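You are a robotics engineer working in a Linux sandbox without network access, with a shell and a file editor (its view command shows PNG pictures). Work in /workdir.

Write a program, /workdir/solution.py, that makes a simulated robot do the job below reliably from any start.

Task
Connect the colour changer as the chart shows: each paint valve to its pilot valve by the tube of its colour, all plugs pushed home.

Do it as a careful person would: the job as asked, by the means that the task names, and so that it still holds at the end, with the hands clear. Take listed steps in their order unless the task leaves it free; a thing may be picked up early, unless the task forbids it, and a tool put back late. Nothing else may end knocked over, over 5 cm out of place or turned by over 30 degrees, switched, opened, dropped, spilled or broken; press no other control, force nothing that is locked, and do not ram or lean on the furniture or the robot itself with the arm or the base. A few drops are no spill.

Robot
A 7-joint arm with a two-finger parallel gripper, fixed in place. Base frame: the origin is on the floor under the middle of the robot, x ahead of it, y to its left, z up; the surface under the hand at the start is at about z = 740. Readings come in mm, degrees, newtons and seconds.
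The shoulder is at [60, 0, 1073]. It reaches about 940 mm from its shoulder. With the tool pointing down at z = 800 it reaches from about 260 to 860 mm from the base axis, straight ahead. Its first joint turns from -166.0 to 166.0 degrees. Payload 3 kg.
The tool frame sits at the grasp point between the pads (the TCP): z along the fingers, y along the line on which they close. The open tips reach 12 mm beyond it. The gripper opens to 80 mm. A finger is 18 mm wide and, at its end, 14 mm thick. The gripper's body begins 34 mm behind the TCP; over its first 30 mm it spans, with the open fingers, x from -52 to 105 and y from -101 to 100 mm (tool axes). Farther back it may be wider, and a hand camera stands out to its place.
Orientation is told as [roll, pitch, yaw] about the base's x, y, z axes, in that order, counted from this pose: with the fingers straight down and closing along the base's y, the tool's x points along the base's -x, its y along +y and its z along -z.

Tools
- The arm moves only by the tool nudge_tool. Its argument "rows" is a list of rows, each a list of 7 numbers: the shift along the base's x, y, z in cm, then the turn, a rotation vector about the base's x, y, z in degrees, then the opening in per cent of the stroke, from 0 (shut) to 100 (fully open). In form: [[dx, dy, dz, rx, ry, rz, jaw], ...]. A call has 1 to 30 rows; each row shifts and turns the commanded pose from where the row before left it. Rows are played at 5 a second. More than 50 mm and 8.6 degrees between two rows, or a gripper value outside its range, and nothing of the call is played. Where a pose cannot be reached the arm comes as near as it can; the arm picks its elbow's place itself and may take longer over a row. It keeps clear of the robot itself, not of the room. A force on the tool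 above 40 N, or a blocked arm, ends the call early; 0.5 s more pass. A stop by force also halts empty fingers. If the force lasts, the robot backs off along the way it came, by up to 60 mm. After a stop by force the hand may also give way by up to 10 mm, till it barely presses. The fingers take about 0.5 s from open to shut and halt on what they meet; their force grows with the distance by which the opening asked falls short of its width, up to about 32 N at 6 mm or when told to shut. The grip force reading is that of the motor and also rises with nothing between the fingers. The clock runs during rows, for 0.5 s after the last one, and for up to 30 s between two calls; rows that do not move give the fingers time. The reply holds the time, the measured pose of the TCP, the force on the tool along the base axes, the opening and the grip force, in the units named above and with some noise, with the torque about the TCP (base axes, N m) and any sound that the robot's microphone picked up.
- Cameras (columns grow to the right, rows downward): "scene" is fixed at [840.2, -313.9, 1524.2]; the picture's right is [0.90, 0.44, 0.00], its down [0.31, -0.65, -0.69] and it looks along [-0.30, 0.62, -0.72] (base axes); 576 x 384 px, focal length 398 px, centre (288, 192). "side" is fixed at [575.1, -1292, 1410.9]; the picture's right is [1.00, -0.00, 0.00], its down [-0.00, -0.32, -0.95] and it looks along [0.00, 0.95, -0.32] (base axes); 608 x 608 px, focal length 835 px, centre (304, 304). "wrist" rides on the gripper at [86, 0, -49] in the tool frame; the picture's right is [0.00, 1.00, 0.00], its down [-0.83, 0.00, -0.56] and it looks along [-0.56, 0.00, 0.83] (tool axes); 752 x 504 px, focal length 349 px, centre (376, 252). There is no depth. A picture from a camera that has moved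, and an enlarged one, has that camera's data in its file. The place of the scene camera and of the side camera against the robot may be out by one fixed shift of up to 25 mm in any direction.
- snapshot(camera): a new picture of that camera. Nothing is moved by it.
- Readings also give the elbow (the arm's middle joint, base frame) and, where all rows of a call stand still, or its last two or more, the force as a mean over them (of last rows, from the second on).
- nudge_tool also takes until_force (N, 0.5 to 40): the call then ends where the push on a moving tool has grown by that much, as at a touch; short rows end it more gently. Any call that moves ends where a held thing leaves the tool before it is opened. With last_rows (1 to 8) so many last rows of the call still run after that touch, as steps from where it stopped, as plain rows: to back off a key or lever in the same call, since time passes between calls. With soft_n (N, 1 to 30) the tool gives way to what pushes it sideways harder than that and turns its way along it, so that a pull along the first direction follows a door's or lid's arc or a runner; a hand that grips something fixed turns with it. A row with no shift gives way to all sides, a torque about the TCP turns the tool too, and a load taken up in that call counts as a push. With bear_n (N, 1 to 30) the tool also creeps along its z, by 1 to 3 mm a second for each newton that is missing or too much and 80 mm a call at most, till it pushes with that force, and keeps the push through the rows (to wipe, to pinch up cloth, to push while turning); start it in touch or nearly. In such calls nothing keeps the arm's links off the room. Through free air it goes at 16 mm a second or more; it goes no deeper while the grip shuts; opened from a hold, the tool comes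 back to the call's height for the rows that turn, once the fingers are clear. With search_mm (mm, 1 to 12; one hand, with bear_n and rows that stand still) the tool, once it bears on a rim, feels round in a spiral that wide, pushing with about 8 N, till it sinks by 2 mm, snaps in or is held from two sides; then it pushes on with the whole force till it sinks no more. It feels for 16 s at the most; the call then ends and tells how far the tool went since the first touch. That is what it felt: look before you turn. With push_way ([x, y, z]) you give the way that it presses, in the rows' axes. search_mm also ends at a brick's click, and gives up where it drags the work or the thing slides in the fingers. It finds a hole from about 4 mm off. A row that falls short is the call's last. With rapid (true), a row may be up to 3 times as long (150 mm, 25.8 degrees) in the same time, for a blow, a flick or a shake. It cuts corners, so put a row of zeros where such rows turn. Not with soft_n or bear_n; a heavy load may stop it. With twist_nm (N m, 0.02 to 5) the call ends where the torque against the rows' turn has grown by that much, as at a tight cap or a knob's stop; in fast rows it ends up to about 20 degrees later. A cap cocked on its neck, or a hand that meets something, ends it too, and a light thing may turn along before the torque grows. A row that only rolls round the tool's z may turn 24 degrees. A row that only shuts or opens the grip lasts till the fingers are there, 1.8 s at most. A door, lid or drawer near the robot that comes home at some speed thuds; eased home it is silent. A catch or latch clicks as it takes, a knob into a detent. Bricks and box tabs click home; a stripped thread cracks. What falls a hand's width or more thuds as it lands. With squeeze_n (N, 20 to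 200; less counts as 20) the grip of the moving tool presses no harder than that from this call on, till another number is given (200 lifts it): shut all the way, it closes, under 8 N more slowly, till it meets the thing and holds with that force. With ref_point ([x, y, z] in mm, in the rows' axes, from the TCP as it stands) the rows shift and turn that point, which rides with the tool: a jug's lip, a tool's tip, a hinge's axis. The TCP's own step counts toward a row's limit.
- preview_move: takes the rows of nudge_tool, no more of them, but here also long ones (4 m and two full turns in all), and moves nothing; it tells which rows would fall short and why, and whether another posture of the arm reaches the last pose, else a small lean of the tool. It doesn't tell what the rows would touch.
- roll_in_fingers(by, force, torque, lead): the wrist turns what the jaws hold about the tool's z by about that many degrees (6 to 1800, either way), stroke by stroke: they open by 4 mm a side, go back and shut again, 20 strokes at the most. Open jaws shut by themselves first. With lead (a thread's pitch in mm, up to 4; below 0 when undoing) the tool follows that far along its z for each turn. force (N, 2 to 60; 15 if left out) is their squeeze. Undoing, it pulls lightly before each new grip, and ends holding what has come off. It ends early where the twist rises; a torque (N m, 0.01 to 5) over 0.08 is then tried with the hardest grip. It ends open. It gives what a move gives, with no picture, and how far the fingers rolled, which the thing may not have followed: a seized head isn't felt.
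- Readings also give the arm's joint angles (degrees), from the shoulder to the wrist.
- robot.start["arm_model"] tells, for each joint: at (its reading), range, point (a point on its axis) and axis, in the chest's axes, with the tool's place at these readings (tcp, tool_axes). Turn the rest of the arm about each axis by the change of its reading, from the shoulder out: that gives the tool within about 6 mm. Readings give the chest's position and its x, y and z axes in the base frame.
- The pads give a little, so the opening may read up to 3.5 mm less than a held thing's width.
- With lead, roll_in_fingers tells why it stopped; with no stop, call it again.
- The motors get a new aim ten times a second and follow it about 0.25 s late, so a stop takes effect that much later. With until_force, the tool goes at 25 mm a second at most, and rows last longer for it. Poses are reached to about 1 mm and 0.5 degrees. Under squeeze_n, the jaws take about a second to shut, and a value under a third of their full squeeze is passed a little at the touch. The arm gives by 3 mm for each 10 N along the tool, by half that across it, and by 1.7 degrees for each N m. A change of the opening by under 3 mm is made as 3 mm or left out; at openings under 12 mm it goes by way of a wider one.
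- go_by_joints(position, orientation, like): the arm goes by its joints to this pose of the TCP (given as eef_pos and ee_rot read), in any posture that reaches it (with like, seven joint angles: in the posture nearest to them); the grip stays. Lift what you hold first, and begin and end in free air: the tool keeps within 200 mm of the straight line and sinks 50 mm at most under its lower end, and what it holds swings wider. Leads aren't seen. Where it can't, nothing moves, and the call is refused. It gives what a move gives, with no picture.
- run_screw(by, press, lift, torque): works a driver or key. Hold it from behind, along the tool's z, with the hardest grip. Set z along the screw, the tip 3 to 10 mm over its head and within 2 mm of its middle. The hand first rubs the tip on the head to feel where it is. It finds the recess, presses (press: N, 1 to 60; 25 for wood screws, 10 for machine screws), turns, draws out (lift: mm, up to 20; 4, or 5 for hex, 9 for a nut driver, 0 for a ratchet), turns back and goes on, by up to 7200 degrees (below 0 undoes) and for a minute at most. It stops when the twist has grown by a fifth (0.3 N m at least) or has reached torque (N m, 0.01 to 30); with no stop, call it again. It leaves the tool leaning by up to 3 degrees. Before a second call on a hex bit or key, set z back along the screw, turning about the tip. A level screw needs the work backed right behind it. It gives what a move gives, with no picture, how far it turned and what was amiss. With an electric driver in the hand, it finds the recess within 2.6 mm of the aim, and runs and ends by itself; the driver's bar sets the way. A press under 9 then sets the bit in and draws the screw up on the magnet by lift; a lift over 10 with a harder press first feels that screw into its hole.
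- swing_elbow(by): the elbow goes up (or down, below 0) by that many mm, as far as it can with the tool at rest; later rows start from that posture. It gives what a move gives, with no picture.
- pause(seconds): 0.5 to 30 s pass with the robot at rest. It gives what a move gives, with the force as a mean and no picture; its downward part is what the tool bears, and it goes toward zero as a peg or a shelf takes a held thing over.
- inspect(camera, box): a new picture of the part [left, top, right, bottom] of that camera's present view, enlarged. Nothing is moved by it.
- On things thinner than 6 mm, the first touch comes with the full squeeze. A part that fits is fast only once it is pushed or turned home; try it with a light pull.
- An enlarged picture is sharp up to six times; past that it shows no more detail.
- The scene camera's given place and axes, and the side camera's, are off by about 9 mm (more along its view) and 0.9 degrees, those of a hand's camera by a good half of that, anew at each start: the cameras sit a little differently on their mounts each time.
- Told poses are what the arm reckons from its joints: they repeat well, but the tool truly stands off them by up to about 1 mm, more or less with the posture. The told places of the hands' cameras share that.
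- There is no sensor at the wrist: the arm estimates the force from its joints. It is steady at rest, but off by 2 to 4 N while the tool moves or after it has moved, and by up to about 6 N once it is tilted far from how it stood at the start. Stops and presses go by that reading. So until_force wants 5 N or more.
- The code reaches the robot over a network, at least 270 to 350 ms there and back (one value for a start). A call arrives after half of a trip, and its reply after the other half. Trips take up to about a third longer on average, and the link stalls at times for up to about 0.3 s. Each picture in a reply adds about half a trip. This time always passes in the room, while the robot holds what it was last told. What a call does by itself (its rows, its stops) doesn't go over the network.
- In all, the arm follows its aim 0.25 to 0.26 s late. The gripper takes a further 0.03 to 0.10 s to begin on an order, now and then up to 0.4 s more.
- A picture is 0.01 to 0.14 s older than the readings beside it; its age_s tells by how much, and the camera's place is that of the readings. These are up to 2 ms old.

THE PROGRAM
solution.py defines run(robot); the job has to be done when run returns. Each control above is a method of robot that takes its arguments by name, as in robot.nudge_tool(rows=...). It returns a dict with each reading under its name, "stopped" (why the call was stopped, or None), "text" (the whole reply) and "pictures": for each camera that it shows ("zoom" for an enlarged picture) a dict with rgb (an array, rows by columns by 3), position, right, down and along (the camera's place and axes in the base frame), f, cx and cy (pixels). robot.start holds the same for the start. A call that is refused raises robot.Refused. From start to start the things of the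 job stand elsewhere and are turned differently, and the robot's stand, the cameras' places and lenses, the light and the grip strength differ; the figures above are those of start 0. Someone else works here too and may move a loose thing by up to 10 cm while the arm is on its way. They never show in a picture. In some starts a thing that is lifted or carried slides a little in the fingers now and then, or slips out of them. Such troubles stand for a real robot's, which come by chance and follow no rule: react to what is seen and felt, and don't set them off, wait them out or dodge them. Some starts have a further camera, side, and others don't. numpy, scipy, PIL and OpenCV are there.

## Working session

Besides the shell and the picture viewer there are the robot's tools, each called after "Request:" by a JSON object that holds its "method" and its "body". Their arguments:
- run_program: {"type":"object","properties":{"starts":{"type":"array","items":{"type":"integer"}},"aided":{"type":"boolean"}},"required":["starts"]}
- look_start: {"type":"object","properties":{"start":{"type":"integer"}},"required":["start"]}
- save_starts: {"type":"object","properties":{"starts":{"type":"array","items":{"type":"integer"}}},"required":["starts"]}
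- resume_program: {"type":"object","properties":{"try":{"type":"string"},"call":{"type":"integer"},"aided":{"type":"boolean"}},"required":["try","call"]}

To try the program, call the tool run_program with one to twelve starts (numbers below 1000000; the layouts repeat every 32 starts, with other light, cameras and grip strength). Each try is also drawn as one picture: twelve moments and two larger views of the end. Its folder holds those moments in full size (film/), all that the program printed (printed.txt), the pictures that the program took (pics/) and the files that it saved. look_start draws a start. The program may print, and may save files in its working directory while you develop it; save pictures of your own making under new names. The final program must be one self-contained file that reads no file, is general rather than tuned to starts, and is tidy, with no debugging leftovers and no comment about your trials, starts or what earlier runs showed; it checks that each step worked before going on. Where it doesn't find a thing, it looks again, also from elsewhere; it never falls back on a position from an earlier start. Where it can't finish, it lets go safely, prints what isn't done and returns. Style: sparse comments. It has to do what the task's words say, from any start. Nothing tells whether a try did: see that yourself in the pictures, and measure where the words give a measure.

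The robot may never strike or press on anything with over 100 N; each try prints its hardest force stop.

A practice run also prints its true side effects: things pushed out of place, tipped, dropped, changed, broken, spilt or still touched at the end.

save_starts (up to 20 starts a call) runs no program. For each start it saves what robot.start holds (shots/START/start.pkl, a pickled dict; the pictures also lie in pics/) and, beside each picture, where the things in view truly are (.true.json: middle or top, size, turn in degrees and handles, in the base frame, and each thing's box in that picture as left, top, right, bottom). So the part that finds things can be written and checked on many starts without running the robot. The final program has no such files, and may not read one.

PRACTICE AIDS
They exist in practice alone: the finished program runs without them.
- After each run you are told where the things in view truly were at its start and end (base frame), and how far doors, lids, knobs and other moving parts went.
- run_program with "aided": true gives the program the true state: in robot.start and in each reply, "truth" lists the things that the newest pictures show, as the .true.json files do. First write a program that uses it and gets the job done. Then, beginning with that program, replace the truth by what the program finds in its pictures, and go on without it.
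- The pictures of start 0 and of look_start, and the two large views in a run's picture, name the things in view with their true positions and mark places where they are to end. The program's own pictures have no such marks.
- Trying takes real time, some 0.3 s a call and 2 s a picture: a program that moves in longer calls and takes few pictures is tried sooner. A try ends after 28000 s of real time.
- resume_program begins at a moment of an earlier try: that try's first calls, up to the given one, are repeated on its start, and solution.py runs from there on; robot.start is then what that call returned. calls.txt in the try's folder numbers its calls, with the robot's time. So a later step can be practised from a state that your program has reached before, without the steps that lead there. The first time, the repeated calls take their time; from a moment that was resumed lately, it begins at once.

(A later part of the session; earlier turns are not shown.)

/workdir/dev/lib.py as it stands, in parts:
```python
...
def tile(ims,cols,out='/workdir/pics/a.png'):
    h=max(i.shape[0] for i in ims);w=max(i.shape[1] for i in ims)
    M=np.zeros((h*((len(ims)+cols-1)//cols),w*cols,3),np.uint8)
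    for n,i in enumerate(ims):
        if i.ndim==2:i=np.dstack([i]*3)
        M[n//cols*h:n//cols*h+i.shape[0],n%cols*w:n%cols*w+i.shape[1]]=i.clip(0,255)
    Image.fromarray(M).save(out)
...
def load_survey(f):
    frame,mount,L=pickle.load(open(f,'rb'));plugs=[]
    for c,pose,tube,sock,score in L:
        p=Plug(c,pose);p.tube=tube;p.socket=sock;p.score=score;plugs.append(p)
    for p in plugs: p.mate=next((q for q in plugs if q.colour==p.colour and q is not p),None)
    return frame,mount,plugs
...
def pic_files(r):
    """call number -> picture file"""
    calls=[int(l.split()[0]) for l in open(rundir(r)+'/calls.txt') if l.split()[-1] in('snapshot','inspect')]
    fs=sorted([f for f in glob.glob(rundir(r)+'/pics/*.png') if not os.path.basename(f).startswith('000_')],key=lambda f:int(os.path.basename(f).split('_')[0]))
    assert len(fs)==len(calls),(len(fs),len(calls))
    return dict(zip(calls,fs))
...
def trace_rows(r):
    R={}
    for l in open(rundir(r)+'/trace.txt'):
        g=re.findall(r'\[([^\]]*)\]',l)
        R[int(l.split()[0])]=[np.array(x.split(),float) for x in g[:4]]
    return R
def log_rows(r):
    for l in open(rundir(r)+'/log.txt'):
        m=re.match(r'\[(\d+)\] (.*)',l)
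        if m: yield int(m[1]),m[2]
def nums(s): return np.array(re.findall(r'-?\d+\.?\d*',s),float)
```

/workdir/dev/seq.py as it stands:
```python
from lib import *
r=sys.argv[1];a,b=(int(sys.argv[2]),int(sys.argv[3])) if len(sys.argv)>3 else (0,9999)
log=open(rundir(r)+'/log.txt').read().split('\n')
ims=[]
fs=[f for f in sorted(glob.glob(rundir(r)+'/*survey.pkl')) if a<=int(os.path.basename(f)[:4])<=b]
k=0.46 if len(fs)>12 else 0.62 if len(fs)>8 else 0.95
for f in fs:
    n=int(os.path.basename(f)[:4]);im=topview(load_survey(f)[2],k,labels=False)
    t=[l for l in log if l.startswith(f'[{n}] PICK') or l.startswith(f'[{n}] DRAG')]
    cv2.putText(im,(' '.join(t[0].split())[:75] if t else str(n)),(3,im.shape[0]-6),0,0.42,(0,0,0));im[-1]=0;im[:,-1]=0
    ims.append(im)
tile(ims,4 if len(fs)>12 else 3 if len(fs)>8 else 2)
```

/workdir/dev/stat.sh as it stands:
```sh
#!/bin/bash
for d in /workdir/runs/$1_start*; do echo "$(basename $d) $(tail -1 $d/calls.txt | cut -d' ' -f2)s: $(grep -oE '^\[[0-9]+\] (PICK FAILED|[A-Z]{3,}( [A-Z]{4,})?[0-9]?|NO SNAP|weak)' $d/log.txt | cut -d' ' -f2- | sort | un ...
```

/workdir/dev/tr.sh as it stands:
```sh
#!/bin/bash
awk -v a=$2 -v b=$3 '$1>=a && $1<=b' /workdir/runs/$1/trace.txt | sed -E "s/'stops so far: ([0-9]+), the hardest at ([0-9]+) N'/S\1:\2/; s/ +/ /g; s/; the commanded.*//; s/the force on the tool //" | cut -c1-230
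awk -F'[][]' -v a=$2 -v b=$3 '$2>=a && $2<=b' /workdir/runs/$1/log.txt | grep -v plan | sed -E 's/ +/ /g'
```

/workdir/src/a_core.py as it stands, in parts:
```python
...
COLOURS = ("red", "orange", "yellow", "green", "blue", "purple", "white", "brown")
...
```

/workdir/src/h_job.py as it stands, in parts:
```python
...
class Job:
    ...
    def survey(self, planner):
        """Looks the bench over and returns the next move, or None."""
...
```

Request:
{"method": "run_program", "body": {"starts": [33,34,35,36,39,63]}}

```text
start 33: the program ran to its end; ended at 1659 s after 966 calls; force stops 1, the hardest at 40 N; side effects: none; picture: runs/011_start33/film.png
truly, at the start (base frame, mm): red tube middle [281.0, 621.0, 743.0]; red plug middle [384.0, 666.0, 746.0], turned -79.0 degrees; red plug middle [394.0, 619.0, 746.0], turned -79.0 degrees; orange tube middle [376.0, 424.0, 743.0]; orange plug middle [379.0, 537.0, 746.0], turned -14.0 degrees; orange plug middle [426.0, 525.0, 746.0], turned -14.0 degrees; yellow tube middle [475.0, 342.0, 744.0]; yellow plug middle [497.0, 447.0, 746.0], turned -28.0 degrees; yellow plug middle [547.0, 437.0, 746.0], turned -29.0 degrees; green tube middle [502.0, 313.0, 744.0]; green plug middle [580.0, 400.0, 746.0], turned -49.0 degrees; green plug middle [600.0, 358.0, 746.0], turned -54.0 degrees; blue tube middle [541.0, 149.0, 743.0]; blue plug middle [592.0, 250.0, 746.0], turned -39.0 degrees; blue plug middle [629.0, 219.0, 746.0], turned -39.0 degrees; purple tube middle [642.0, 72.0, 743.0]
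truly, at the end (base frame, mm): red tube middle [451.0, 430.0, 761.0]; red plug middle [479.0, 553.0, 780.0], turned -45.0 degrees; red plug middle [573.0, 459.0, 779.0], turned -46.0 degrees; orange tube middle [487.0, 392.0, 760.0]; orange plug middle [527.0, 505.0, 780.0], turned -45.0 degrees; orange plug middle [597.0, 435.0, 779.0], turned -45.0 degrees; yellow tube middle [480.0, 425.0, 761.0]; yellow plug middle [455.0, 577.0, 780.0], turned -45.0 degrees; yellow plug middle [621.0, 411.0, 779.0], turned -45.0 degrees; green tube middle [498.0, 401.0, 759.0]; green plug middle [503.0, 529.0, 779.0], turned -45.0 degrees; green plug middle [645.0, 387.0, 780.0], turned -45.0 degrees; blue tube middle [686.0, 214.0, 767.0]; blue plug middle [669.0, 363.0, 780.0], turned -45.0 degrees; blue plug middle [835.0, 196.0, 780.0], turned -45.0 degrees; purple tube middle [667.0, 216.0, 760.0]
All eight tubes are connected as the chart shows.

start 34: the program ran to its end; ended at 1506 s after 890 calls; force stops 2, the hardest at 40 N; side effects: none; picture: runs/011_start34/film.png
truly, at the start (base frame, mm): red tube middle [134.0, 389.0, 742.0]; red plug middle [196.0, 484.0, 747.0], turned -47.0 degrees; red plug middle [230.0, 449.0, 746.0], turned -46.0 degrees; orange tube middle [191.0, 487.0, 743.0]; orange plug middle [265.0, 573.0, 746.0], turned -52.0 degrees; orange plug middle [293.0, 535.0, 746.0], turned -52.0 degrees; yellow tube middle [286.0, 397.0, 743.0]; yellow plug middle [346.0, 493.0, 746.0], turned -44.0 degrees; yellow plug middle [380.0, 460.0, 746.0], turned -44.0 degrees; green tube middle [358.0, 349.0, 743.0]; green plug middle [424.0, 440.0, 746.0], turned -48.0 degrees; green plug middle [456.0, 405.0, 746.0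], turned -48.0 degrees; blue tube middle [482.0, 274.0, 743.0]; blue plug middle [516.0, 382.0, 746.0], turned -30.0 degrees; blue plug middle [557.0, 358.0, 746.0], turned -30.0 degrees; purple tube middle [468.0, 168.0, 744.0]
truly, at the end (base frame, mm): red tube middle [310.0, 501.0, 760.0]; red plug middle [337.0, 623.0, 780.0], turned -45.0 degrees; red plug middle [431.0, 529.0, 780.0], turned -45.0 degrees; orange tube middle [344.0, 463.0, 761.0]; orange plug middle [385.0, 575.0, 779.0], turned -45.0 degrees; orange plug middle [455.0, 505.0, 779.0], turned -45.0 degrees; yellow tube middle [337.0, 498.0, 757.0]; yellow plug middle [313.0, 647.0, 780.0], turned -45.0 degrees; yellow plug middle [479.0, 481.0, 779.0], turned -46.0 degrees; green tube middle [361.0, 528.0, 767.0]; green plug middle [361.0, 599.0, 780.0], turned -45.0 degrees; green plug middle [504.0, 457.0, 780.0], turned -45.0 degrees; blue tube middle [546.0, 286.0, 762.0]; blue plug middle [528.0, 433.0, 780.0], turned -45.0 degrees; blue plug middle [694.0, 267.0, 780.0], turned -45.0 degrees; purple tube middle [526.0, 286.0, 759.0]
All eight tubes are connected as the chart shows.

start 35: the program ran to its end; ended at 1979 s after 1107 calls; force stops 2, the hardest at 40 N; side effects: none; picture: runs/011_start35/film.png
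truly, at the start (base frame, mm): red tube middle [145.0, 511.0, 743.0]; red plug middle [245.0, 565.0, 746.0], turned -74.0 degrees; red plug middle [258.0, 519.0, 746.0], turned -74.0 degrees; orange tube middle [262.0, 317.0, 744.0]; orange plug middle [264.0, 433.0, 746.0], turned -12.0 degrees; orange plug middle [304.0, 418.0, 747.0], turned -10.0 degrees; yellow tube middle [329.0, 319.0, 744.0]; yellow plug middle [386.0, 416.0, 746.0], turned -42.0 degrees; yellow plug middle [421.0, 385.0, 746.0], turned -45.0 degrees; green tube middle [436.0, 329.0, 744.0]; green plug middle [509.0, 412.0, 746.0], turned -53.0 degrees; green plug middle [538.0, 374.0, 746.0], turned -53.0 degrees; blue tube middle [380.0, 276.0, 743.0]; blue plug middle [447.0, 367.0, 746.0], turned -49.0 degrees; blue plug middle [479.0, 331.0, 746.0], turned -49.0 degrees; purple tube middle [589.0, 124.0, 745.0]
truly, at the end (base frame, mm): red tube middle [381.0, 430.0, 761.0]; red plug middle [408.0, 552.0, 780.0], turned -45.0 degrees; red plug middle [502.0, 458.0, 780.0], turned -45.0 degrees; orange tube middle [411.0, 400.0, 758.0]; orange plug middle [456.0, 504.0, 780.0], turned -45.0 degrees; orange plug middle [526.0, 435.0, 780.0], turned -45.0 degrees; yellow tube middle [407.0, 426.0, 761.0]; yellow plug middle [384.0, 577.0, 780.0], turned -45.0 degrees; yellow plug middle [550.0, 410.0, 780.0], turned -45.0 degrees; green tube middle [454.0, 385.0, 765.0]; green plug middle [432.0, 529.0, 780.0], turned -45.0 degrees; green plug middle [574.0, 386.0, 780.0], turned -45.0 degrees; blue tube middle [618.0, 214.0, 760.0]; blue plug middle [599.0, 362.0, 780.0], turned -45.0 degrees; blue plug middle [765.0, 196.0, 780.0], turned -45.0 degrees; purple tube middle [597.0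, 216.0, 760.0]
All eight tubes are connected as the chart shows.

start 36: the program ran to its end; ended at 1367 s after 846 calls; force stops 0; side effects: none; picture: runs/011_start36/film.png
truly, at the start (base frame, mm): red tube middle [243.0, 615.0, 743.0]; red plug middle [308.0, 708.0, 746.0], turned -47.0 degrees; red plug middle [341.0, 673.0, 746.0], turned -47.0 degrees; orange tube middle [302.0, 449.0, 743.0]; orange plug middle [356.0, 549.0, 746.0], turned -36.0 degrees; orange plug middle [388.0, 520.0, 746.0], turned -40.0 degrees; yellow tube middle [405.0, 419.0, 743.0]; yellow plug middle [473.0, 506.0, 746.0], turned -51.0 degrees; yellow plug middle [506.0, 472.0, 746.0], turned -50.0 degrees; green tube middle [425.0, 304.0, 743.0]; green plug middle [490.0, 396.0, 746.0], turned -48.0 degrees; green plug middle [523.0, 360.0, 746.0], turned -48.0 degrees; blue tube middle [508.0, 232.0, 743.0]; blue plug middle [575.0, 324.0, 746.0], turned -48.0 degrees; blue plug middle [607.0, 288.0, 746.0], turned -48.0 degrees; purple tube middle [577.0, 159.0, 743.0]
truly, at the end (base frame, mm): red tube middle [416.0, 466.0, 761.0]; red plug middle [444.0, 588.0, 780.0], turned -45.0 degrees; red plug middle [538.0, 494.0, 780.0], turned -45.0 degrees; orange tube middle [452.0, 427.0, 760.0]; orange plug middle [492.0, 540.0, 780.0], turned -45.0 degrees; orange plug middle [562.0, 470.0, 780.0], turned -45.0 degrees; yellow tube middle [439.0, 464.0, 762.0]; yellow plug middle [420.0, 612.0, 780.0], turned -45.0 degrees; yellow plug middle [586.0, 446.0, 780.0], turned -45.0 degrees; green tube middle [469.0, 424.0, 760.0]; green plug middle [468.0, 564.0, 780.0], turned -45.0 degrees; green plug middle [610.0, 422.0, 780.0],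 turned -45.0 degrees; blue tube middle [651.0, 249.0, 765.0]; blue plug middle [634.0, 398.0, 780.0], turned -45.0 degrees; blue plug middle [800.0, 232.0, 780.0], turned -45.0 degrees; purple tube middle [632.0, 251.0, 759.0]
All eight tubes are connected as the chart shows.

start 39: the program ran to its end; ended at 1787 s after 1037 calls; force stops 0; side effects: none; picture: runs/011_start39/film.png
truly, at the start (base frame, mm): red tube middle [288.0, 466.0, 743.0]; red plug middle [333.0, 570.0, 746.0], turned -36.0 degrees; red plug middle [372.0, 542.0, 746.0], turned -36.0 degrees; orange tube middle [265.0, 194.0, 742.0]; orange plug middle [304.0, 300.0, 746.0], turned -32.0 degrees; orange plug middle [344.0, 275.0, 746.0], turned -32.0 degrees; yellow tube middle [357.0, 267.0, 743.0]; yellow plug middle [404.0, 368.0, 746.0], turned -80.0 degrees; yellow plug middle [412.0, 321.0, 746.0], turned -80.0 degrees; green tube middle [434.0, 114.0, 743.0]; green plug middle [475.0, 219.0, 746.0], turned -34.0 degrees; green plug middle [515.0, 192.0, 746.0], turned -34.0 degrees; blue tube middle [553.0, 72.0, 747.0]; blue plug middle [597.0, 176.0, 746.0], turned -42.0 degrees; blue plug middle [633.0, 144.0, 746.0], turned -42.0 degrees; purple tube middle [506.0, 18.0, 743.0]
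truly, at the end (base frame, mm): red tube middle [417.0, 324.0, 761.0]; red plug middle [444.0, 446.0, 780.0], turned -45.0 degrees; red plug middle [538.0, 352.0, 779.0], turned -45.0 degrees; orange tube middle [451.0, 286.0, 761.0]; orange plug middle [492.0, 398.0, 780.0], turned -45.0 degrees; orange plug middle [562.0, 328.0, 780.0], turned -45.0 degrees; yellow tube middle [454.0, 320.0, 761.0]; yellow plug middle [420.0, 470.0, 780.0], turned -45.0 degrees; yellow plug middle [586.0, 304.0, 779.0], turned -45.0 degrees; green tube middle [469.0, 283.0, 760.0]; green plug middle [468.0, 422.0, 779.0], turned -45.0 degrees; green plug middle [610.0, 280.0, 780.0], turned -45.0 degrees; blue tube middle [656.0, 106.0, 764.0]; blue plug middle [634.0, 256.0, 780.0], turned -44.0 degrees; blue plug middle [800.0, 90.0, 780.0], turned -45.0 degrees; purple tube middle [630.0, 111.0, 761.0]
All eight tubes are connected as the chart shows.

start 63: the program ran to its end; ended at 1408 s after 861 calls; force stops 1, the hardest at 40 N; side effects: none; picture: runs/011_start63/film.png
truly, at the start (base frame, mm): red tube middle [673.0, 286.0, 743.0]; red plug middle [778.0, 245.0, 746.0], turned -123.0 degrees; red plug middle [752.0, 205.0, 746.0], turned -123.0 degrees; orange tube middle [569.0, 149.0, 743.0]; orange plug middle [682.0, 143.0, 746.0], turned -106.0 degrees; orange plug middle [670.0, 96.0, 746.0], turned -105.0 degrees; yellow tube middle [631.0, 10.0, 743.0]; yellow plug middle [744.0, 11.0, 746.0], turned -102.0 degrees; yellow plug middle [734.0, -36.0, 746.0], turned -102.0 degrees; green tube middle [537.0, -56.0, 743.0]; green plug middle [650.0, -68.0, 746.0], turned -108.0 degrees; green plug middle [634.0, -113.0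, 746.0], turned -108.0 degrees; blue tube middle [614.0, -206.0, 743.0]; blue plug middle [726.0, -189.0, 746.0], turned -94.0 degrees; blue plug middle [723.0, -237.0, 746.0], turned -94.0 degrees; purple tube middle [548.0, -294.0, 743.0]
truly, at the end (base frame, mm): red tube middle [673.0, 35.0, 762.0]; red plug middle [779.0, 102.0, 779.0], turned -90.0 degrees; red plug middle [779.0, -31.0, 780.0], turned -90.0 degrees; orange tube middle [672.0, -16.0, 761.0]; orange plug middle [779.0, 34.0, 779.0], turned -90.0 degrees; orange plug middle [779.0, -65.0, 780.0], turned -90.0 degrees; yellow tube middle [688.0, 18.0, 762.0]; yellow plug middle [779.0, 136.0, 780.0], turned -91.0 degrees; yellow plug middle [779.0, -99.0, 780.0], turned -90.0 degrees; green tube middle [682.0, -32.0, 760.0]; green plug middle [779.0, 68.0, 780.0], turned -90.0 degrees; green plug middle [779.0, -133.0, 780.0], turned -90.0 degrees; blue tube middle [686.0, -285.0, 767.0]; blue plug middle [779.0, -167.0, 780.0], turned -90.0 degrees; blue plug middle [779.0, -402.0, 780.0], turned -90.0 degrees; purple tube middle [674.0, -268.0, 759.0]
All eight tubes are connected as the chart shows.
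```

```bash
cd /workdir; dev/stat.sh 011; grep -h "entry" runs/011_start*/log.txt | sed -E 's/.*entry \[ *([-0-9.]+).*/\1/' | sort -n | awk '{printf "%s ",$1}'; echo; grep -n "above 40\|40 N" runs/011_start*/trace.txt | grep -i "stopped" | grep -v "changed by" | cut -c1-330
```

```text
011_start33 1658.9s:  DRAG=5 PICK=16 UNWIND=6
011_start34 1505.7s:  DRAG=1 MISS=4 PICK=16 UNWIND=9
011_start35 1978.1s:  DRAG=9 MISS=10 PICK=16 UNWIND=12
011_start36 1367.2s:  DRAG=2 PICK=16 UNWIND=4
011_start39 1787.1s:  DRAG=4 PICK=16 SURVEY2=4 UNWIND=16
011_start63 1407.7s:  DRAG=2 PICK=16 UNWIND=2
-1.3 -1.3 -1.2 -0.9 -0.7 -0.7 -0. -0. 0.2 0.7 1.2 1.2 1.4 1.8 4.9 5.3 5.4 5.9 5.9 6. 6.1 6.1 6.1 6.1 6.2 6.2 6.2 6.2 6.2 6.2 6.2 6.2 6.2 6.2 6.2 6.3 6.3 6.3 6.3 6.3 6.4 6.4 6.4 6.4 6.4 6.4 6.4 6.4 6.4 6.5 6.5 6.5 6.5 6.5 6.5 6.5 6.5 6.5 6.5 6.5 6.5 6.6 6.6 6.6 6.6 6.6 6.6 6.6 6.7 6.7 6.7 6.7 6.7 6.7 6.7 6.7 6.7 6.7 6.8 6.8 6.8 6.8 6.8 6.8 6.8 6.8 6.9 6.9 6.9 6.9 7. 7. 7. 7. 7.1 7.1 7.1 7.2 7.3 7.3 7.3 7.3 7.4 7.4 7.4 7.5 7.7 7.7 7.7 7.8 
runs/011_start33/trace.txt:115:172 307.2 [-207.3  -91.5   12.9] [ 0.   0.1 30. ] F [-0.2  0.6 -0.1] w 3.0 [ 46.  38. -25. 123.  36.  26. -82.] ['stops so far: 1, the hardest at 40 N', 'stopped in row 1: the force on the tool passed its limit at 40 N (the readings are from after the stop); the commanded pose is now the measured o
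runs/011_start34/trace.txt:32:51 90.4 [-195.2  283.5   12.5] [  0.   -0.2 -13.9] F [ 1.1  1.2 -1. ] w 2.7 [ 69.  33.   6. 129. -11.  19.  53.] ['stops so far: 1, the hardest at 40 N', 'stopped in row 1: the force on the tool passed its limit at 40 N (the readings are from after the stop); the commanded pose is now the measured o
runs/011_start34/trace.txt:510:698 1174.0 [ -18.3 -251.9   47.4] [  0.2 -24.7   0.2] F [-2.8  1.2  1.2] w 11.7 [ 11.  43.  13. 110.  20.   6. -46.] ['stops so far: 2, the hardest at 40 N', 'stopped in row 6: the force on the tool passed its limit at 40 N (the readings are from after the stop); the commanded pose is now the measu
runs/011_start35/trace.txt:267:381 705.6 [-199.3 -144.8   12. ] [  0.    0.1 -42.1] F [ 2.3 -1.3  1. ] w 2.6 [ 31.  32. -13. 131.  21.  19.  -3.] ['stops so far: 1, the hardest at 40 N', 'stopped in row 1: the force on the tool passed its limit at 40 N (the readings are from after the stop); the commanded pose is now the measure
runs/011_start35/trace.txt:511:713 1295.1 [-190.1  -69.3   12.1] [  0.2  -0.1 -86.2] F [ 1.6 -0.6  0.2] w 2.6 [ 27.  29.  -3. 136.   5.  14.  61.] ['stops so far: 2, the hardest at 40 N', 'stopped in row 1: the force on the tool passed its limit at 40 N (the readings are from after the stop); the commanded pose is now the measur
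runs/011_start63/trace.txt:354:502 812.4 [ -18.3 -219.3   48. ] [ -0.1 -24.5   0.2] F [-2.3 -0.7 -1.3] w 11.8 [-19.  61. -12.  72.  42.  30. -56.] ['stops so far: 1, the hardest at 40 N', 'stopped in row 6: the force on the tool passed its limit at 40 N (the readings are from after the stop); the commanded pose is now the measur
```

View /workdir/runs/011_start35/film.png

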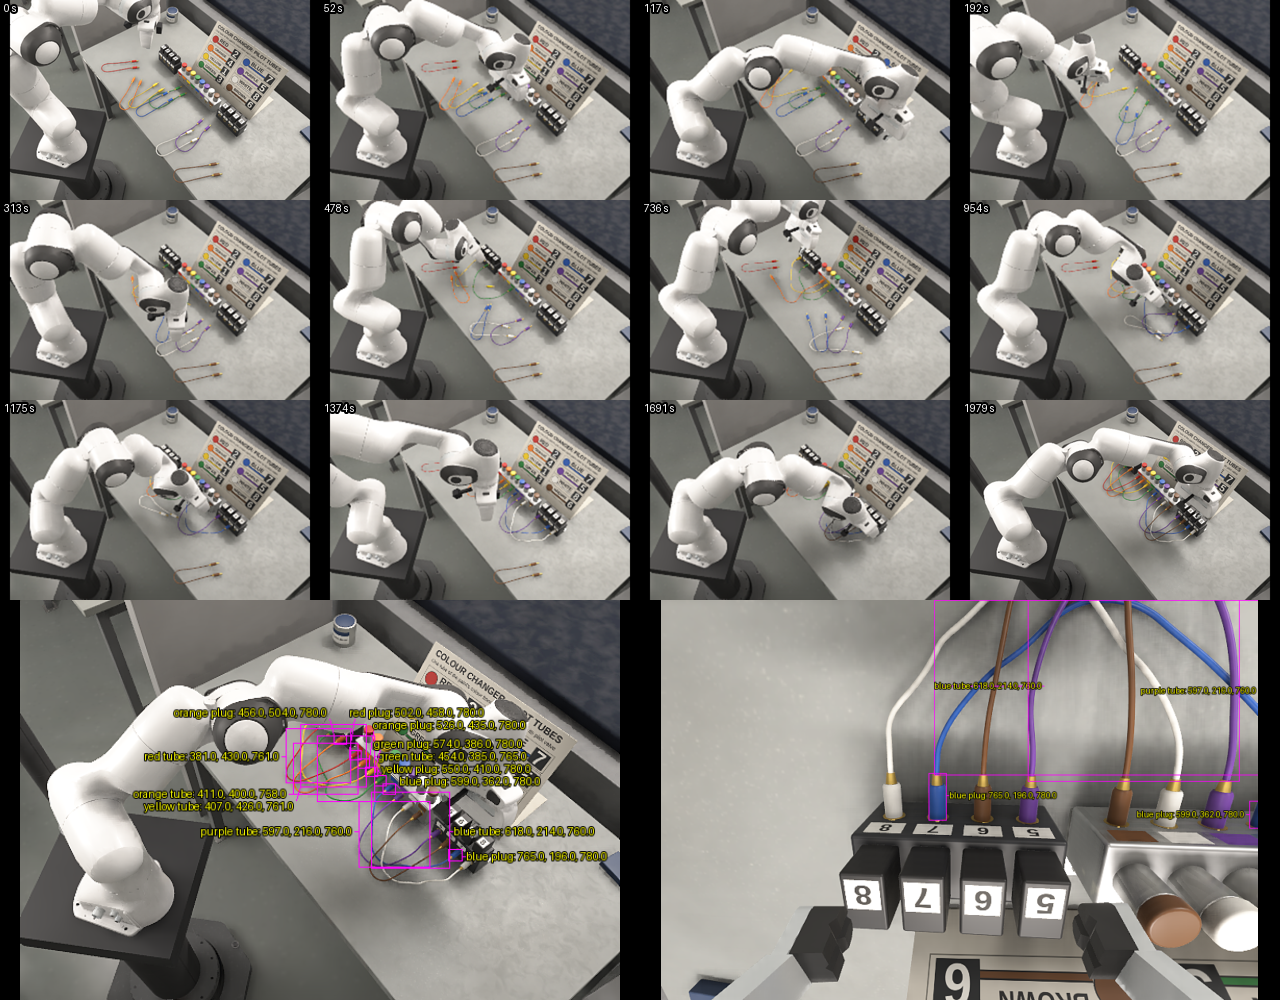

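```bash
cd /workdir/dev; cat > t13.py <<'EOF'
from lib import *
ims=[]
for r in sys.argv[1:]:
    P=pic_files(r);fs=[f for f in P.values() if 'zoom' in f][-4:]
    for f in fs[::-1]:
        im=np.array(Image.open(f).convert('RGB'));im=cv2.resize(im,(480,156),interpolation=cv2.INTER_AREA);ims.append(im[10:120])
tile(ims,4)
EOF
python3 t13.py 011_start{33,34,35,36,39,63}; cd ..; dev/tr.sh 011_start33 168 175; dev/tr.sh 011_start34 47 54
```

```text
168 299.6 [-208.8 -89.2 77.8] [-0.1 0.1 30. ] F [-0.7 1. 0.6] w 79.9 [ 51. 29. -31. 126. 29. 31. -77.] []
170 301.7 [-208.9 -89.3 77.8] [-0.1 0.1 30. ] F [-0.6 1.1 0.9] w 12.2 [ 51. 29. -31. 126. 29. 31. -77.] []
171 306.0 [-207.3 -91.6 12.9] [-0.1 0.1 30. ] F [-0.9 0.8 1.6] w 12.2 [ 46. 38. -25. 123. 36. 26. -82.] []
172 307.2 [-207.3 -91.5 12.9] [ 0. 0.1 30. ] F [-0.2 0.6 -0.1] w 3.0 [ 46. 38. -25. 123. 36. 26. -82.] [S1:40, 'stopped in row 1: passed its limit at 40 N (the readings are from after the stop)
173 311.2 [-247.2 -45.3 30.1] [-0.1 0.1 30. ] F [ 0.3 -1. 0.4] w 3.0 [ 51. 30. -25. 135. 35. 21. -79.] [S1:40]
174 313.4 [-246.5 -45.4 16.9] [-0.1 0.1 30. ] F [-0.8 0.7 0.4] w 3.0 [ 49. 32. -23. 134. 36. 20. -80.] [S1:40]
175 314.6 [-246.6 -45.4 17. ] [-0.1 0.1 30. ] F [-0.7 0.6 0.7] w 13.9 [ 49. 32. -23. 134. 36. 20. -80.] [S1:40]
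[169] hover tube 1.0 -0.43
[171] down [ 0.3 -0.6 -0.1] [-0.9 0.8 1.6]
[172] shut 3.0
[173] shifted [-247.2 -45.3 30.1] [ 0.3 -1. 0.4] 3.0
47 82.9 [-195.8 284.9 77.5] [ 0. 0.2 -13.9] F [ 0.3 0.7 -0.8] w 80.0 [ 67. 23. 9. 131. -8. 27. 51.] []
49 85.0 [-195.8 284.9 77.5] [ 0. 0.2 -13.9] F [ 0.4 0.7 -0.8] w 12.1 [ 67. 23. 9. 131. -8. 27. 51.] []
50 89.2 [-195.3 283.4 12.4] [ 0. -0.3 -13.8] F [0.4 0.2 1.6] w 12.1 [ 69. 33. 6. 129. -11. 19. 53.] []
51 90.4 [-195.2 283.5 12.5] [ 0. -0.2 -13.9] F [ 1.1 1.2 -1. ] w 2.7 [ 69. 33. 6. 129. -11. 19. 53.] [S1:40, 'stopped in row 1: passed its limit at 40 N (the readings are from after the stop)
52 97.6 [-236.4 419.9 29.2] [ -0.1 -0.2 -13.8] F [ 0.5 -0.1 -0.8] w 2.7 [ 82. 36. 8. 118. -10. 27. 66.] [S1:40]
53 99.8 [-236.9 420.5 17.1] [ 0. -0.2 -13.8] F [-0.4 0.1 0. ] w 2.7 [ 82. 37. 7. 118. -11. 26. 66.] [S1:40]
54 101.0 [-236.9 420.5 17.1] [ 0. -0.3 -13.8] F [-0.3 0.1 0. ] w 14.0 [ 82. 37. 7. 118. -11. 26. 66.] [S1:40]
[48] hover tube 1.0 -0.56
[50] down [ 0.7 -0.2 -0.6] [0.4 0.2 1.6]
[51] shut 2.7
[52] shifted [-236.4 419.9 29.2] [ 0.5 -0.1 -0.8] 2.7
```

View /workdir/pics/a.png

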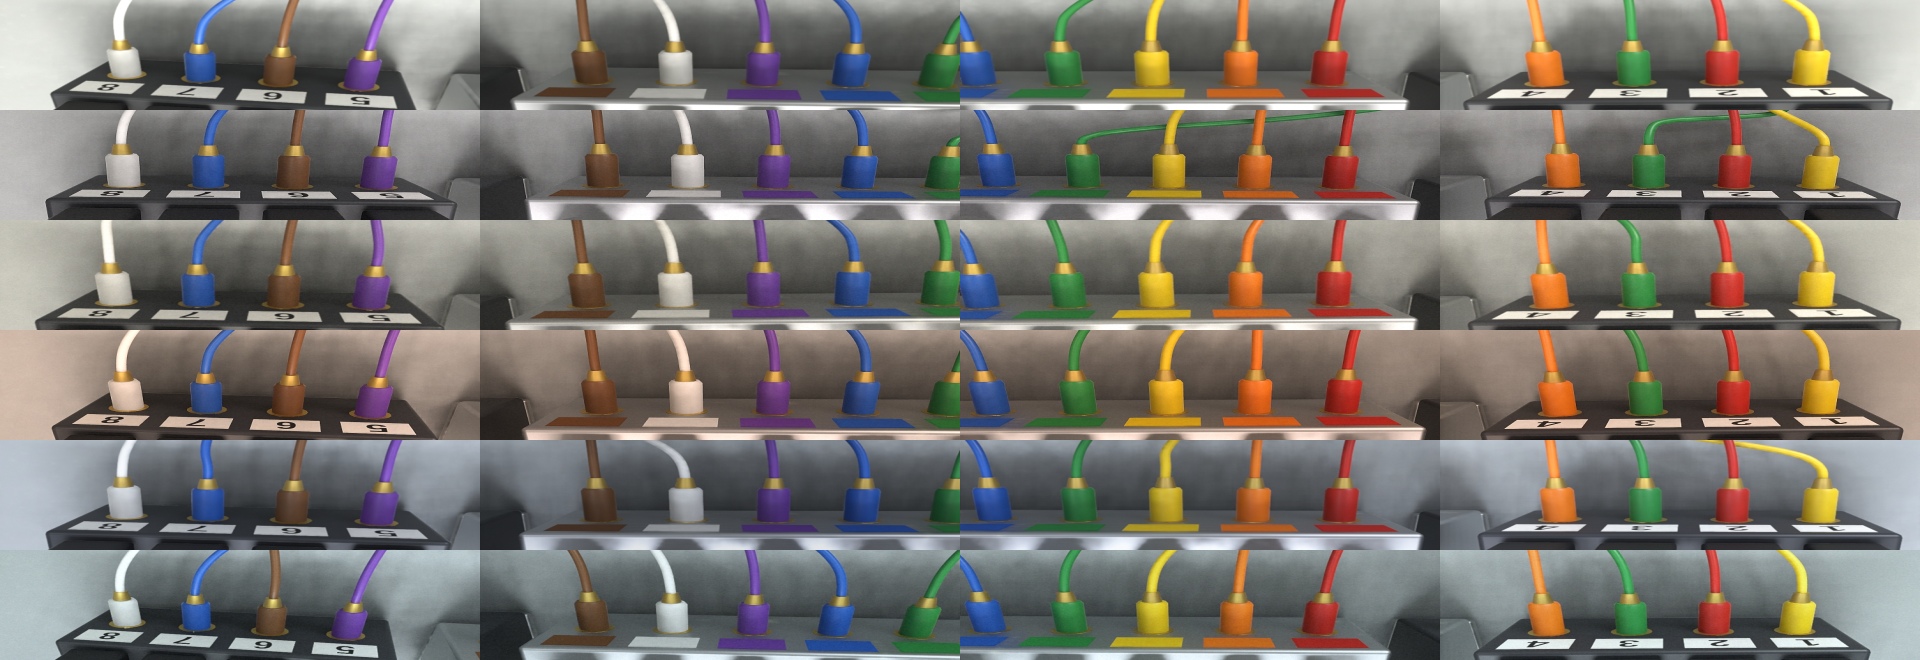

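```bash
cd /workdir/dev; cat > t14.py <<'EOF'
from lib import *
for d in sorted(glob.glob('/workdir/runs/01[0-9]_start*')):
    r=os.path.basename(d);T=trace_rows(r);L={int(l.split()[0]):l for l in open(d+'/trace.txt')}
    frame,_,_=load_survey(sorted(glob.glob(d+'/*survey.pkl'))[0]);out=[]
    for c,l in log_rows(r):
        if l.startswith('shut') and float(l.split()[1])<8:
            out.append(f"{T[c][0][2]+frame[2]-740:.1f}/{-T[c][1][1]:.0f}/{l.split()[1]}{'!' if 'passed its limit' in L[c] else ''}")
    print(r,' '.join(out))
EOF
python3 t14.py; python3 seq.py 011_start34; grep -B3 -A3 MISS ../runs/011_start34/log.txt | grep -v MISS| cut -c1-200
```

```text
010_start0 12.5/0/2.6! 14.6/-0/2.6 29.6/0/3.0 53.2/-0/2.2 38.5/-0/2.6 16.0/-0/2.6 41.8/0/2.6 27.6/-0/3.0 12.3/-0/2.2 44.9/-0/3.0 51.2/0/3.3 33.3/-0/2.2 46.1/-0/3.0 68.1/-0/3.0 15.9/-0/3.0 33.3/-0/2.6 49.0/-0/2.6 54.0/0/3.3 28.6/-0/3.0 87.4/25/0.0 12.2/0/2.6
010_start12 12.4/-0/2.4 12.2/0/2.4 12.2/-0/2.4 12.4/-0/2.4 41.8/-0/0.0 24.1/-0/2.6 25.0/-0/2.6 12.3/-0/2.6 26.9/-0/3.4 18.8/1/3.1
010_start18 12.6/-0/2.7 12.9/-0/2.9 14.0/-0/2.7 12.9/-0/2.7
010_start25 13.1/-0/2.8 13.2/0/2.8 13.2/-0/3.1 15.9/25/2.8
010_start5 12.8/0/2.9 13.3/0/2.9 13.4/-0/2.9 13.1/0/2.9 13.3/0/2.9 13.2/0/2.9
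010_start6 15.9/25/2.9 13.1/0/2.7 13.5/-0/2.9 13.8/-0/2.7 13.1/-0/2.9 13.5/-0/2.9
011_start33 11.9/-0/3.0 12.1/-0/3.0! 12.2/-0/2.6 12.3/-0/2.6
011_start34 12.4/0/2.7!
011_start35 11.9/-0/2.6 12.1/-0/2.6 12.1/0/2.6 13.0/0/2.6 11.8/-0/2.6! 12.0/-0/2.9 11.9/-0/2.9 11.9/0/2.6!
011_start36 12.3/-0/2.1
011_start39 12.4/0/2.2 12.5/-0/2.5 12.3/-0/2.5 12.3/-0/2.5
011_start63 
[187] shut 11.7
[191] held ring 0.42 [0.  0.1 0.3] front 0.32 [13.  -0.5 -2. ] rear 0.33 [-13.   -0.   -1.2]
[195] entry [ 1.8  0.8 -1. ] [-7.1  1.6  0.1] True
[198] entry [ 1.2 -0.   0. ] [-1.9  0.6 -0.8] True
[202] entry [ 0.2  0.9 -0.1] [-5.2  2.   0.6] True
[206] entry [ 1.4 -0.3  0.3] [-1.7  0.4 -0.5] True
[209] held ring 0.41 [ 0.  -0.1  0.3] front 0.21 [13.   2.  -3.2] rear 0.33 [-13.   -0.6  -1.3]
[213] entry [ 6.7  0.2 -1.1] [-3.5  0.4 -1.6] False
[214] push [-22.   51.   47.8] [-21.   -0.6   0.7] 11.7 set() False
```

View /workdir/pics/a.png

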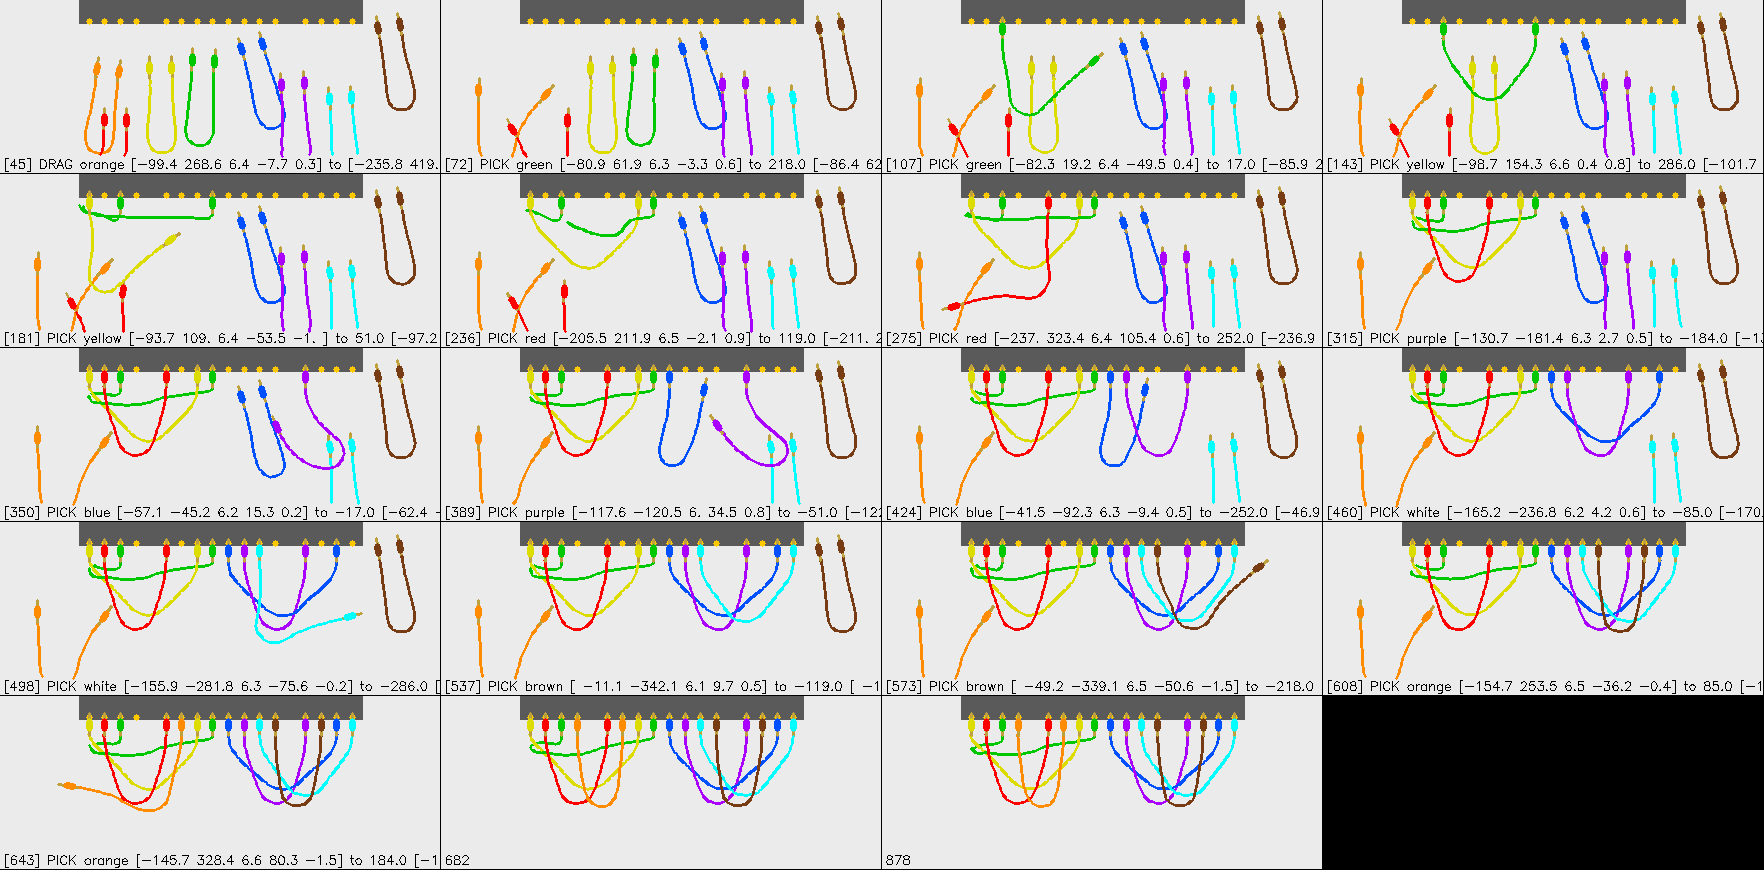

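```bash
cd /workdir/dev; grep -B8 -A3 MISS ../runs/011_start35/log.txt | grep -v "MISS\|plan\|survey"| cut -c1-160; grep -h "\] held" ../runs/011_start*/log.txt | sed -E 's/.*front ([-0-9.]+) .*/\1/' | sort -n | tr '\n' ' '; cat zm.py
```

```text
[224] PICK yellow [-80.7 262.2   7.   21.5  -0.5] to 286.0 [-85.8 260.2  15.7] 21.51 25.0 False cost 0.03 0.03
[227] hover [ 1.  -0.2 -0.9  0.  -1.1] -0.58 0.72 1.0
[229] down [-0.4 -0.3 -0.4] [ 0.6 -0.8 -1. ]
[230] shut 11.5
[234] held ring 0.51 [ 0.  -0.2 -0. ] front 1.12 [13.  -0.   0.8] rear 0.17 [-13.   -0.2  -2.1]
[238] entry [-0.7  1.1 -0.6] [-0.7  0.4 -3.5] True
[242] entry [-0.7 -0.1 -0.8] [ 0.1  0.2 -2.1] True
[246] entry [-0.9 -0.  -0.1] [-1.3 -1.9 -2.7] True
[249] entry [ 6.5 -0.3 -0.7] [-7.2 -2.  -1.1] False
[250] push [-17.9 285.8  48.4] [-13.7  -3.5  -2.1] 11.5 {'snap'} False
[251] push [-17.9 285.8  48.5] [-22.6  -4.7   0.3] 11.5 {'snap'} False
--
[429] PICK orange [-194.   283.6    7.6   84.3   -1.6] to 184.0 [-194.5  278.1   15.7] 84.27 25.0 False cost 0.51 0.51
[432] hover [ 0.5 -0.2 -0.6  0.  -1. ] -0.52 0.72 0.8
[434] down [0.4 0.1 0.3] [ 0.7 -1.7 -1.6]
[435] shut 11.5
[439] held ring 0.51 [ 0.  -0.1 -0. ] front 1.11 [13.  -0.3  0.9] rear 0.15 [-13.   -0.6  -2.8]
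[442] entry [-1.3  0.1 -0. ] [-2.5 -1.8 -1.5] True
[445] entry [-1.3  0.2 -0.6] [ 0.9  0.5 -3.3] True
[448] entry [-1.2  0.4  0.1] [-0.3 -1.6 -3.1] True
[451] entry [ 6.1 -0.1 -0.5] [-8.6 -1.8 -2.1] False
[452] push [-18.4 184.2  48.1] [-16.3  -1.4  -4.7] 11.5 {'snap'} False
[453] push [-18.4 184.2  48.2] [-22.8  -1.4  -3.4] 11.5 {'snap'} False
--
[578] PICK purple [-118.1 -117.4    6.5  -50.7    0.4] to -184.0 [-121.5 -113.2   15.7] -50.7 25.0 False cost 0.33 0.33
[581] hover [ 1.7 -2.9 -2.3  0.4  0.4] -0.48 0.9 0.61
[583] down [ 0.2  0.  -0.9] [ 0.2 -0.8 -0.1]
[584] shut 11.5
[588] held ring 0.48 [0.  0.  0.1] front 1.13 [13.  -0.6  0.4] rear 0.34 [-13.   -0.5   0.2]
[591] entry [ 1.2  0.  -0.1] [ 0.8 -1.  -2.8] True
[594] entry [-0.  -0.4  0.8] [-0.3 -1.7 -2.6] True
[598] entry [ 0.7 -0.1  0.7] [-0.1 -1.8 -1.7] True
[601] entry [-0.  -0.7 -0.3] [-0.1 -1.5 -1.2] True
[604] held ring 0.48 [ 0.  -0.1 -0.2] front 1.13 [13.  -0.5  0.6] rear 0.39 [-13.   -0.4   0.1]
[608] entry [6.5 0.3 0.5] [-5.7  0.1  0.1] False
[609] push [ -17.5 -183.2   48.4] [-12.7   1.9   1.4] 11.5 {'snap'} False
0.21 0.32 0.67 0.86 0.92 0.95 0.96 0.96 1.0 1.01 1.04 1.05 1.07 1.08 1.08 1.09 1.09 1.09 1.09 1.1 1.1 1.1 1.1 1.11 1.11 1.11 1.11 1.11 1.11 1.11 1.11 1.11 1.11 1.11 1.11 1.11 1.11 1.11 1.11 1.11 1.11 1.11 1.12 1.12 1.12 1.12 1.12 1.12 1.12 1.12 1.12 1.12 1.12 1.12 1.12 1.12 1.12 1.12 1.12 1.12 1.12 1.12 1.12 1.12 1.12 1.12 1.12 1.12 1.12 1.12 1.12 1.12 1.12 1.12 1.13 1.13 1.13 1.13 1.13 1.13 1.13 1.13 1.13 1.13 1.13 1.13 1.13 1.13 1.13 1.13 1.13 1.13 1.13 1.13 1.13 1.13 1.13 1.13 from lib import *
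ims=[]
for a in sys.argv[1:]:
    r,c=a.split(':');f=pic_files(r)[int(c)]
    im=np.array(Image.open(f).convert('RGB'));h,w=im.shape[:2];im=np.ascontiguousarray(im[:,w//2-210:w//2+210])
    cv2.putText(im,a,(5,20),0,0.6,(255,0,255),2);ims.append(im)
tile(ims,4)
```

```bash
cd /workdir/dev; python3 zm.py 011_start34:191 011_start34:209 011_start35:234 011_start35:439 011_start35:588 011_start35:604 011_start34:153 011_start36:$(grep -A8 "PICK yellow" ../runs/011_start36/log.txt | grep held | head -1 | tr -d '[' | cut -d] -f1); cd ..; dev/tr.sh 011_start35 587 592 | grep -v "^\["; cat > dev/t15.py <<'EOF'
from lib import *
rows=[]
for d in sorted(glob.glob(f'/workdir/runs/{sys.argv[1]}_start*')):
    r=os.path.basename(d);T=trace_rows(r);fresh=False
    for c,l in log_rows(r):
        if l.startswith('PICK ') and 'to' in l: col=l.split()[1];n=nums(l);y=n[5];skew=abs(n[9]-n[3]);p0=n[4]
        if l.startswith('held'): h=nums(l);fresh=True;hc=c
        if l.startswith('push') and fresh and 'snap' in l:
            fresh=False;rows.append((col,r[4:],hc,y,skew,p0,h[4],h[6],h[7],h[8],h[10],h[11],nums(l)[2]))
for col in COLOURS:
    print(col,' | '.join(f"f{x[8]:.1f} r{x[11]:.1f}({x[9]:.2f})" for x in rows if x[0]==col))
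EOF
cd dev; python3 t15.py 011
```

```text
587 1085.1 [ -44.3 -184.2 31.6] [ -0.1 -25. -0.2] F [ 1.3 -2. -0.7] w 11.5 [-16. 52. 30. 108. -47. 8. 1.] [S1:40]
589 1087.5 [ -41.4 -183.3 48.4] [ 0. -25. -0.2] F [-0.5 -2.3 -3.1] w 11.5 [-18. 50. 33. 109. -48. 10. 2.] [S1:40]
590 1089.0 [ -36.9 -183.3 48.7] [ 0. -25. -0.2] F [-0.4 -1.8 -3.1] w 11.5 [-17. 51. 33. 108. -48. 10. 2.] [S1:40]
591 1091.1 [ -29.3 -183.5 48.5] [ 0. -25. -0.2] F [ 0.8 -1. -2.8] w 11.5 [-17. 52. 33. 106. -48. 11. 2.] [S1:40, "stopped in row 6: changed by as much as was asked
592 1092.6 [ -40.6 -183.4 53.3] [ 0. -25. -0.2] F [ 0.4 0.2 -3.5] w 11.5 [-18. 50. 33. 109. -48. 10. 2.] [S1:40]
red f-0.1 r-0.2(0.52) | f0.5 r0.2(0.26) | f-0.2 r-0.4(0.39) | f-1.8 r-1.7(0.35) | f1.9 r0.6(0.44) | f-0.4 r-0.9(0.21) | f-0.2 r-0.3(0.32) | f-0.3 r-0.7(0.18) | f-1.0 r-1.3(0.42) | f-1.0 r-1.0(0.26) | f-0.0 r-0.3(0.38) | f-0.3 r-0.5(0.30)
orange f0.5 r0.3(0.36) | f0.7 r0.0(0.27) | f-0.2 r-0.4(0.28) | f-0.9 r-1.4(0.35) | f0.5 r0.5(0.21) | f0.9 r-2.8(0.15) | f0.6 r0.2(0.32) | f-0.5 r-0.9(0.11) | f-0.7 r-1.1(0.32) | f-0.4 r-1.0(0.27) | f-1.5 r-1.0(0.26) | f0.8 r0.2(0.18)
yellow f-0.2 r-0.7(0.30) | f-0.2 r-0.9(0.18) | f0.2 r-0.3(0.23) | f-3.2 r-1.3(0.33) | f0.8 r-2.1(0.17) | f-0.4 r-1.1(0.26) | f0.1 r-0.4(0.27) | f0.5 r-2.6(0.14) | f0.3 r-0.3(0.19) | f1.0 r-0.1(0.57) | f0.9 r0.2(0.21) | f-0.5 r-1.0(0.19)
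green f-0.2 r-0.7(0.34) | f-0.5 r-0.1(0.53) | f0.0 r-0.3(0.36) | f0.8 r0.6(0.49) | f0.2 r-0.2(0.19) | f-0.6 r-0.9(0.47) | f0.4 r0.2(0.11) | f-0.6 r-0.2(0.36) | f-0.3 r-0.7(0.35) | f-0.8 r-0.8(0.49) | f-0.2 r-0.5(0.29) | f-1.0 r-0.5(0.36)
blue f0.2 r-0.1(0.48) | f0.3 r0.1(0.44) | f0.0 r-0.6(0.45) | f0.5 r-0.1(0.50) | f-0.3 r-0.7(0.41) | f-0.7 r-0.8(0.35) | f0.1 r-0.1(0.34) | f-0.9 r-0.7(0.32) | f-0.4 r-0.7(0.46) | f-0.1 r-0.5(0.58) | f0.7 r0.3(0.31) | f-0.1 r-0.0(0.25)
purple f0.2 r-0.1(0.45) | f0.3 r0.0(0.46) | f0.5 r-0.2(0.45) | f-0.6 r-0.7(0.41) | f0.6 r0.1(0.39) | f-1.0 r-1.4(0.38) | f-0.5 r-1.5(0.29) | f-0.6 r-0.9(0.27) | f-0.1 r1.2(0.73) | f0.4 r0.6(0.54) | f0.6 r0.1(0.30) | f-0.1 r-0.4(0.27)
white f1.3 r1.3(0.47) | f-0.6 r-1.2(0.28) | f0.8 r0.2(0.25) | f0.5 r0.0(0.35) | f-0.6 r-1.4(0.22) | f0.8 r-0.1(0.31) | f0.8 r-2.3(0.27) | f-0.6 r0.0(0.00) | f-0.1 r-0.6(0.39) | f-0.3 r-1.1(0.38) | f-0.3 r-1.6(0.17) | f-0.2 r-1.6(0.23)
brown f-0.0 r0.4(0.56) | f-0.0 r-0.4(0.53) | f-1.9 r-0.6(0.52) | f-0.8 r-0.7(0.59) | f-0.6 r-0.9(0.54) | f-0.2 r-0.8(0.53) | f0.2 r0.1(0.47) | f-0.4 r-0.2(0.52) | f-1.4 r-0.1(0.62) | f-1.4 r-1.5(0.60) | f-0.8 r-0.2(0.42) | f1.0 r-0.8(0.52)
```

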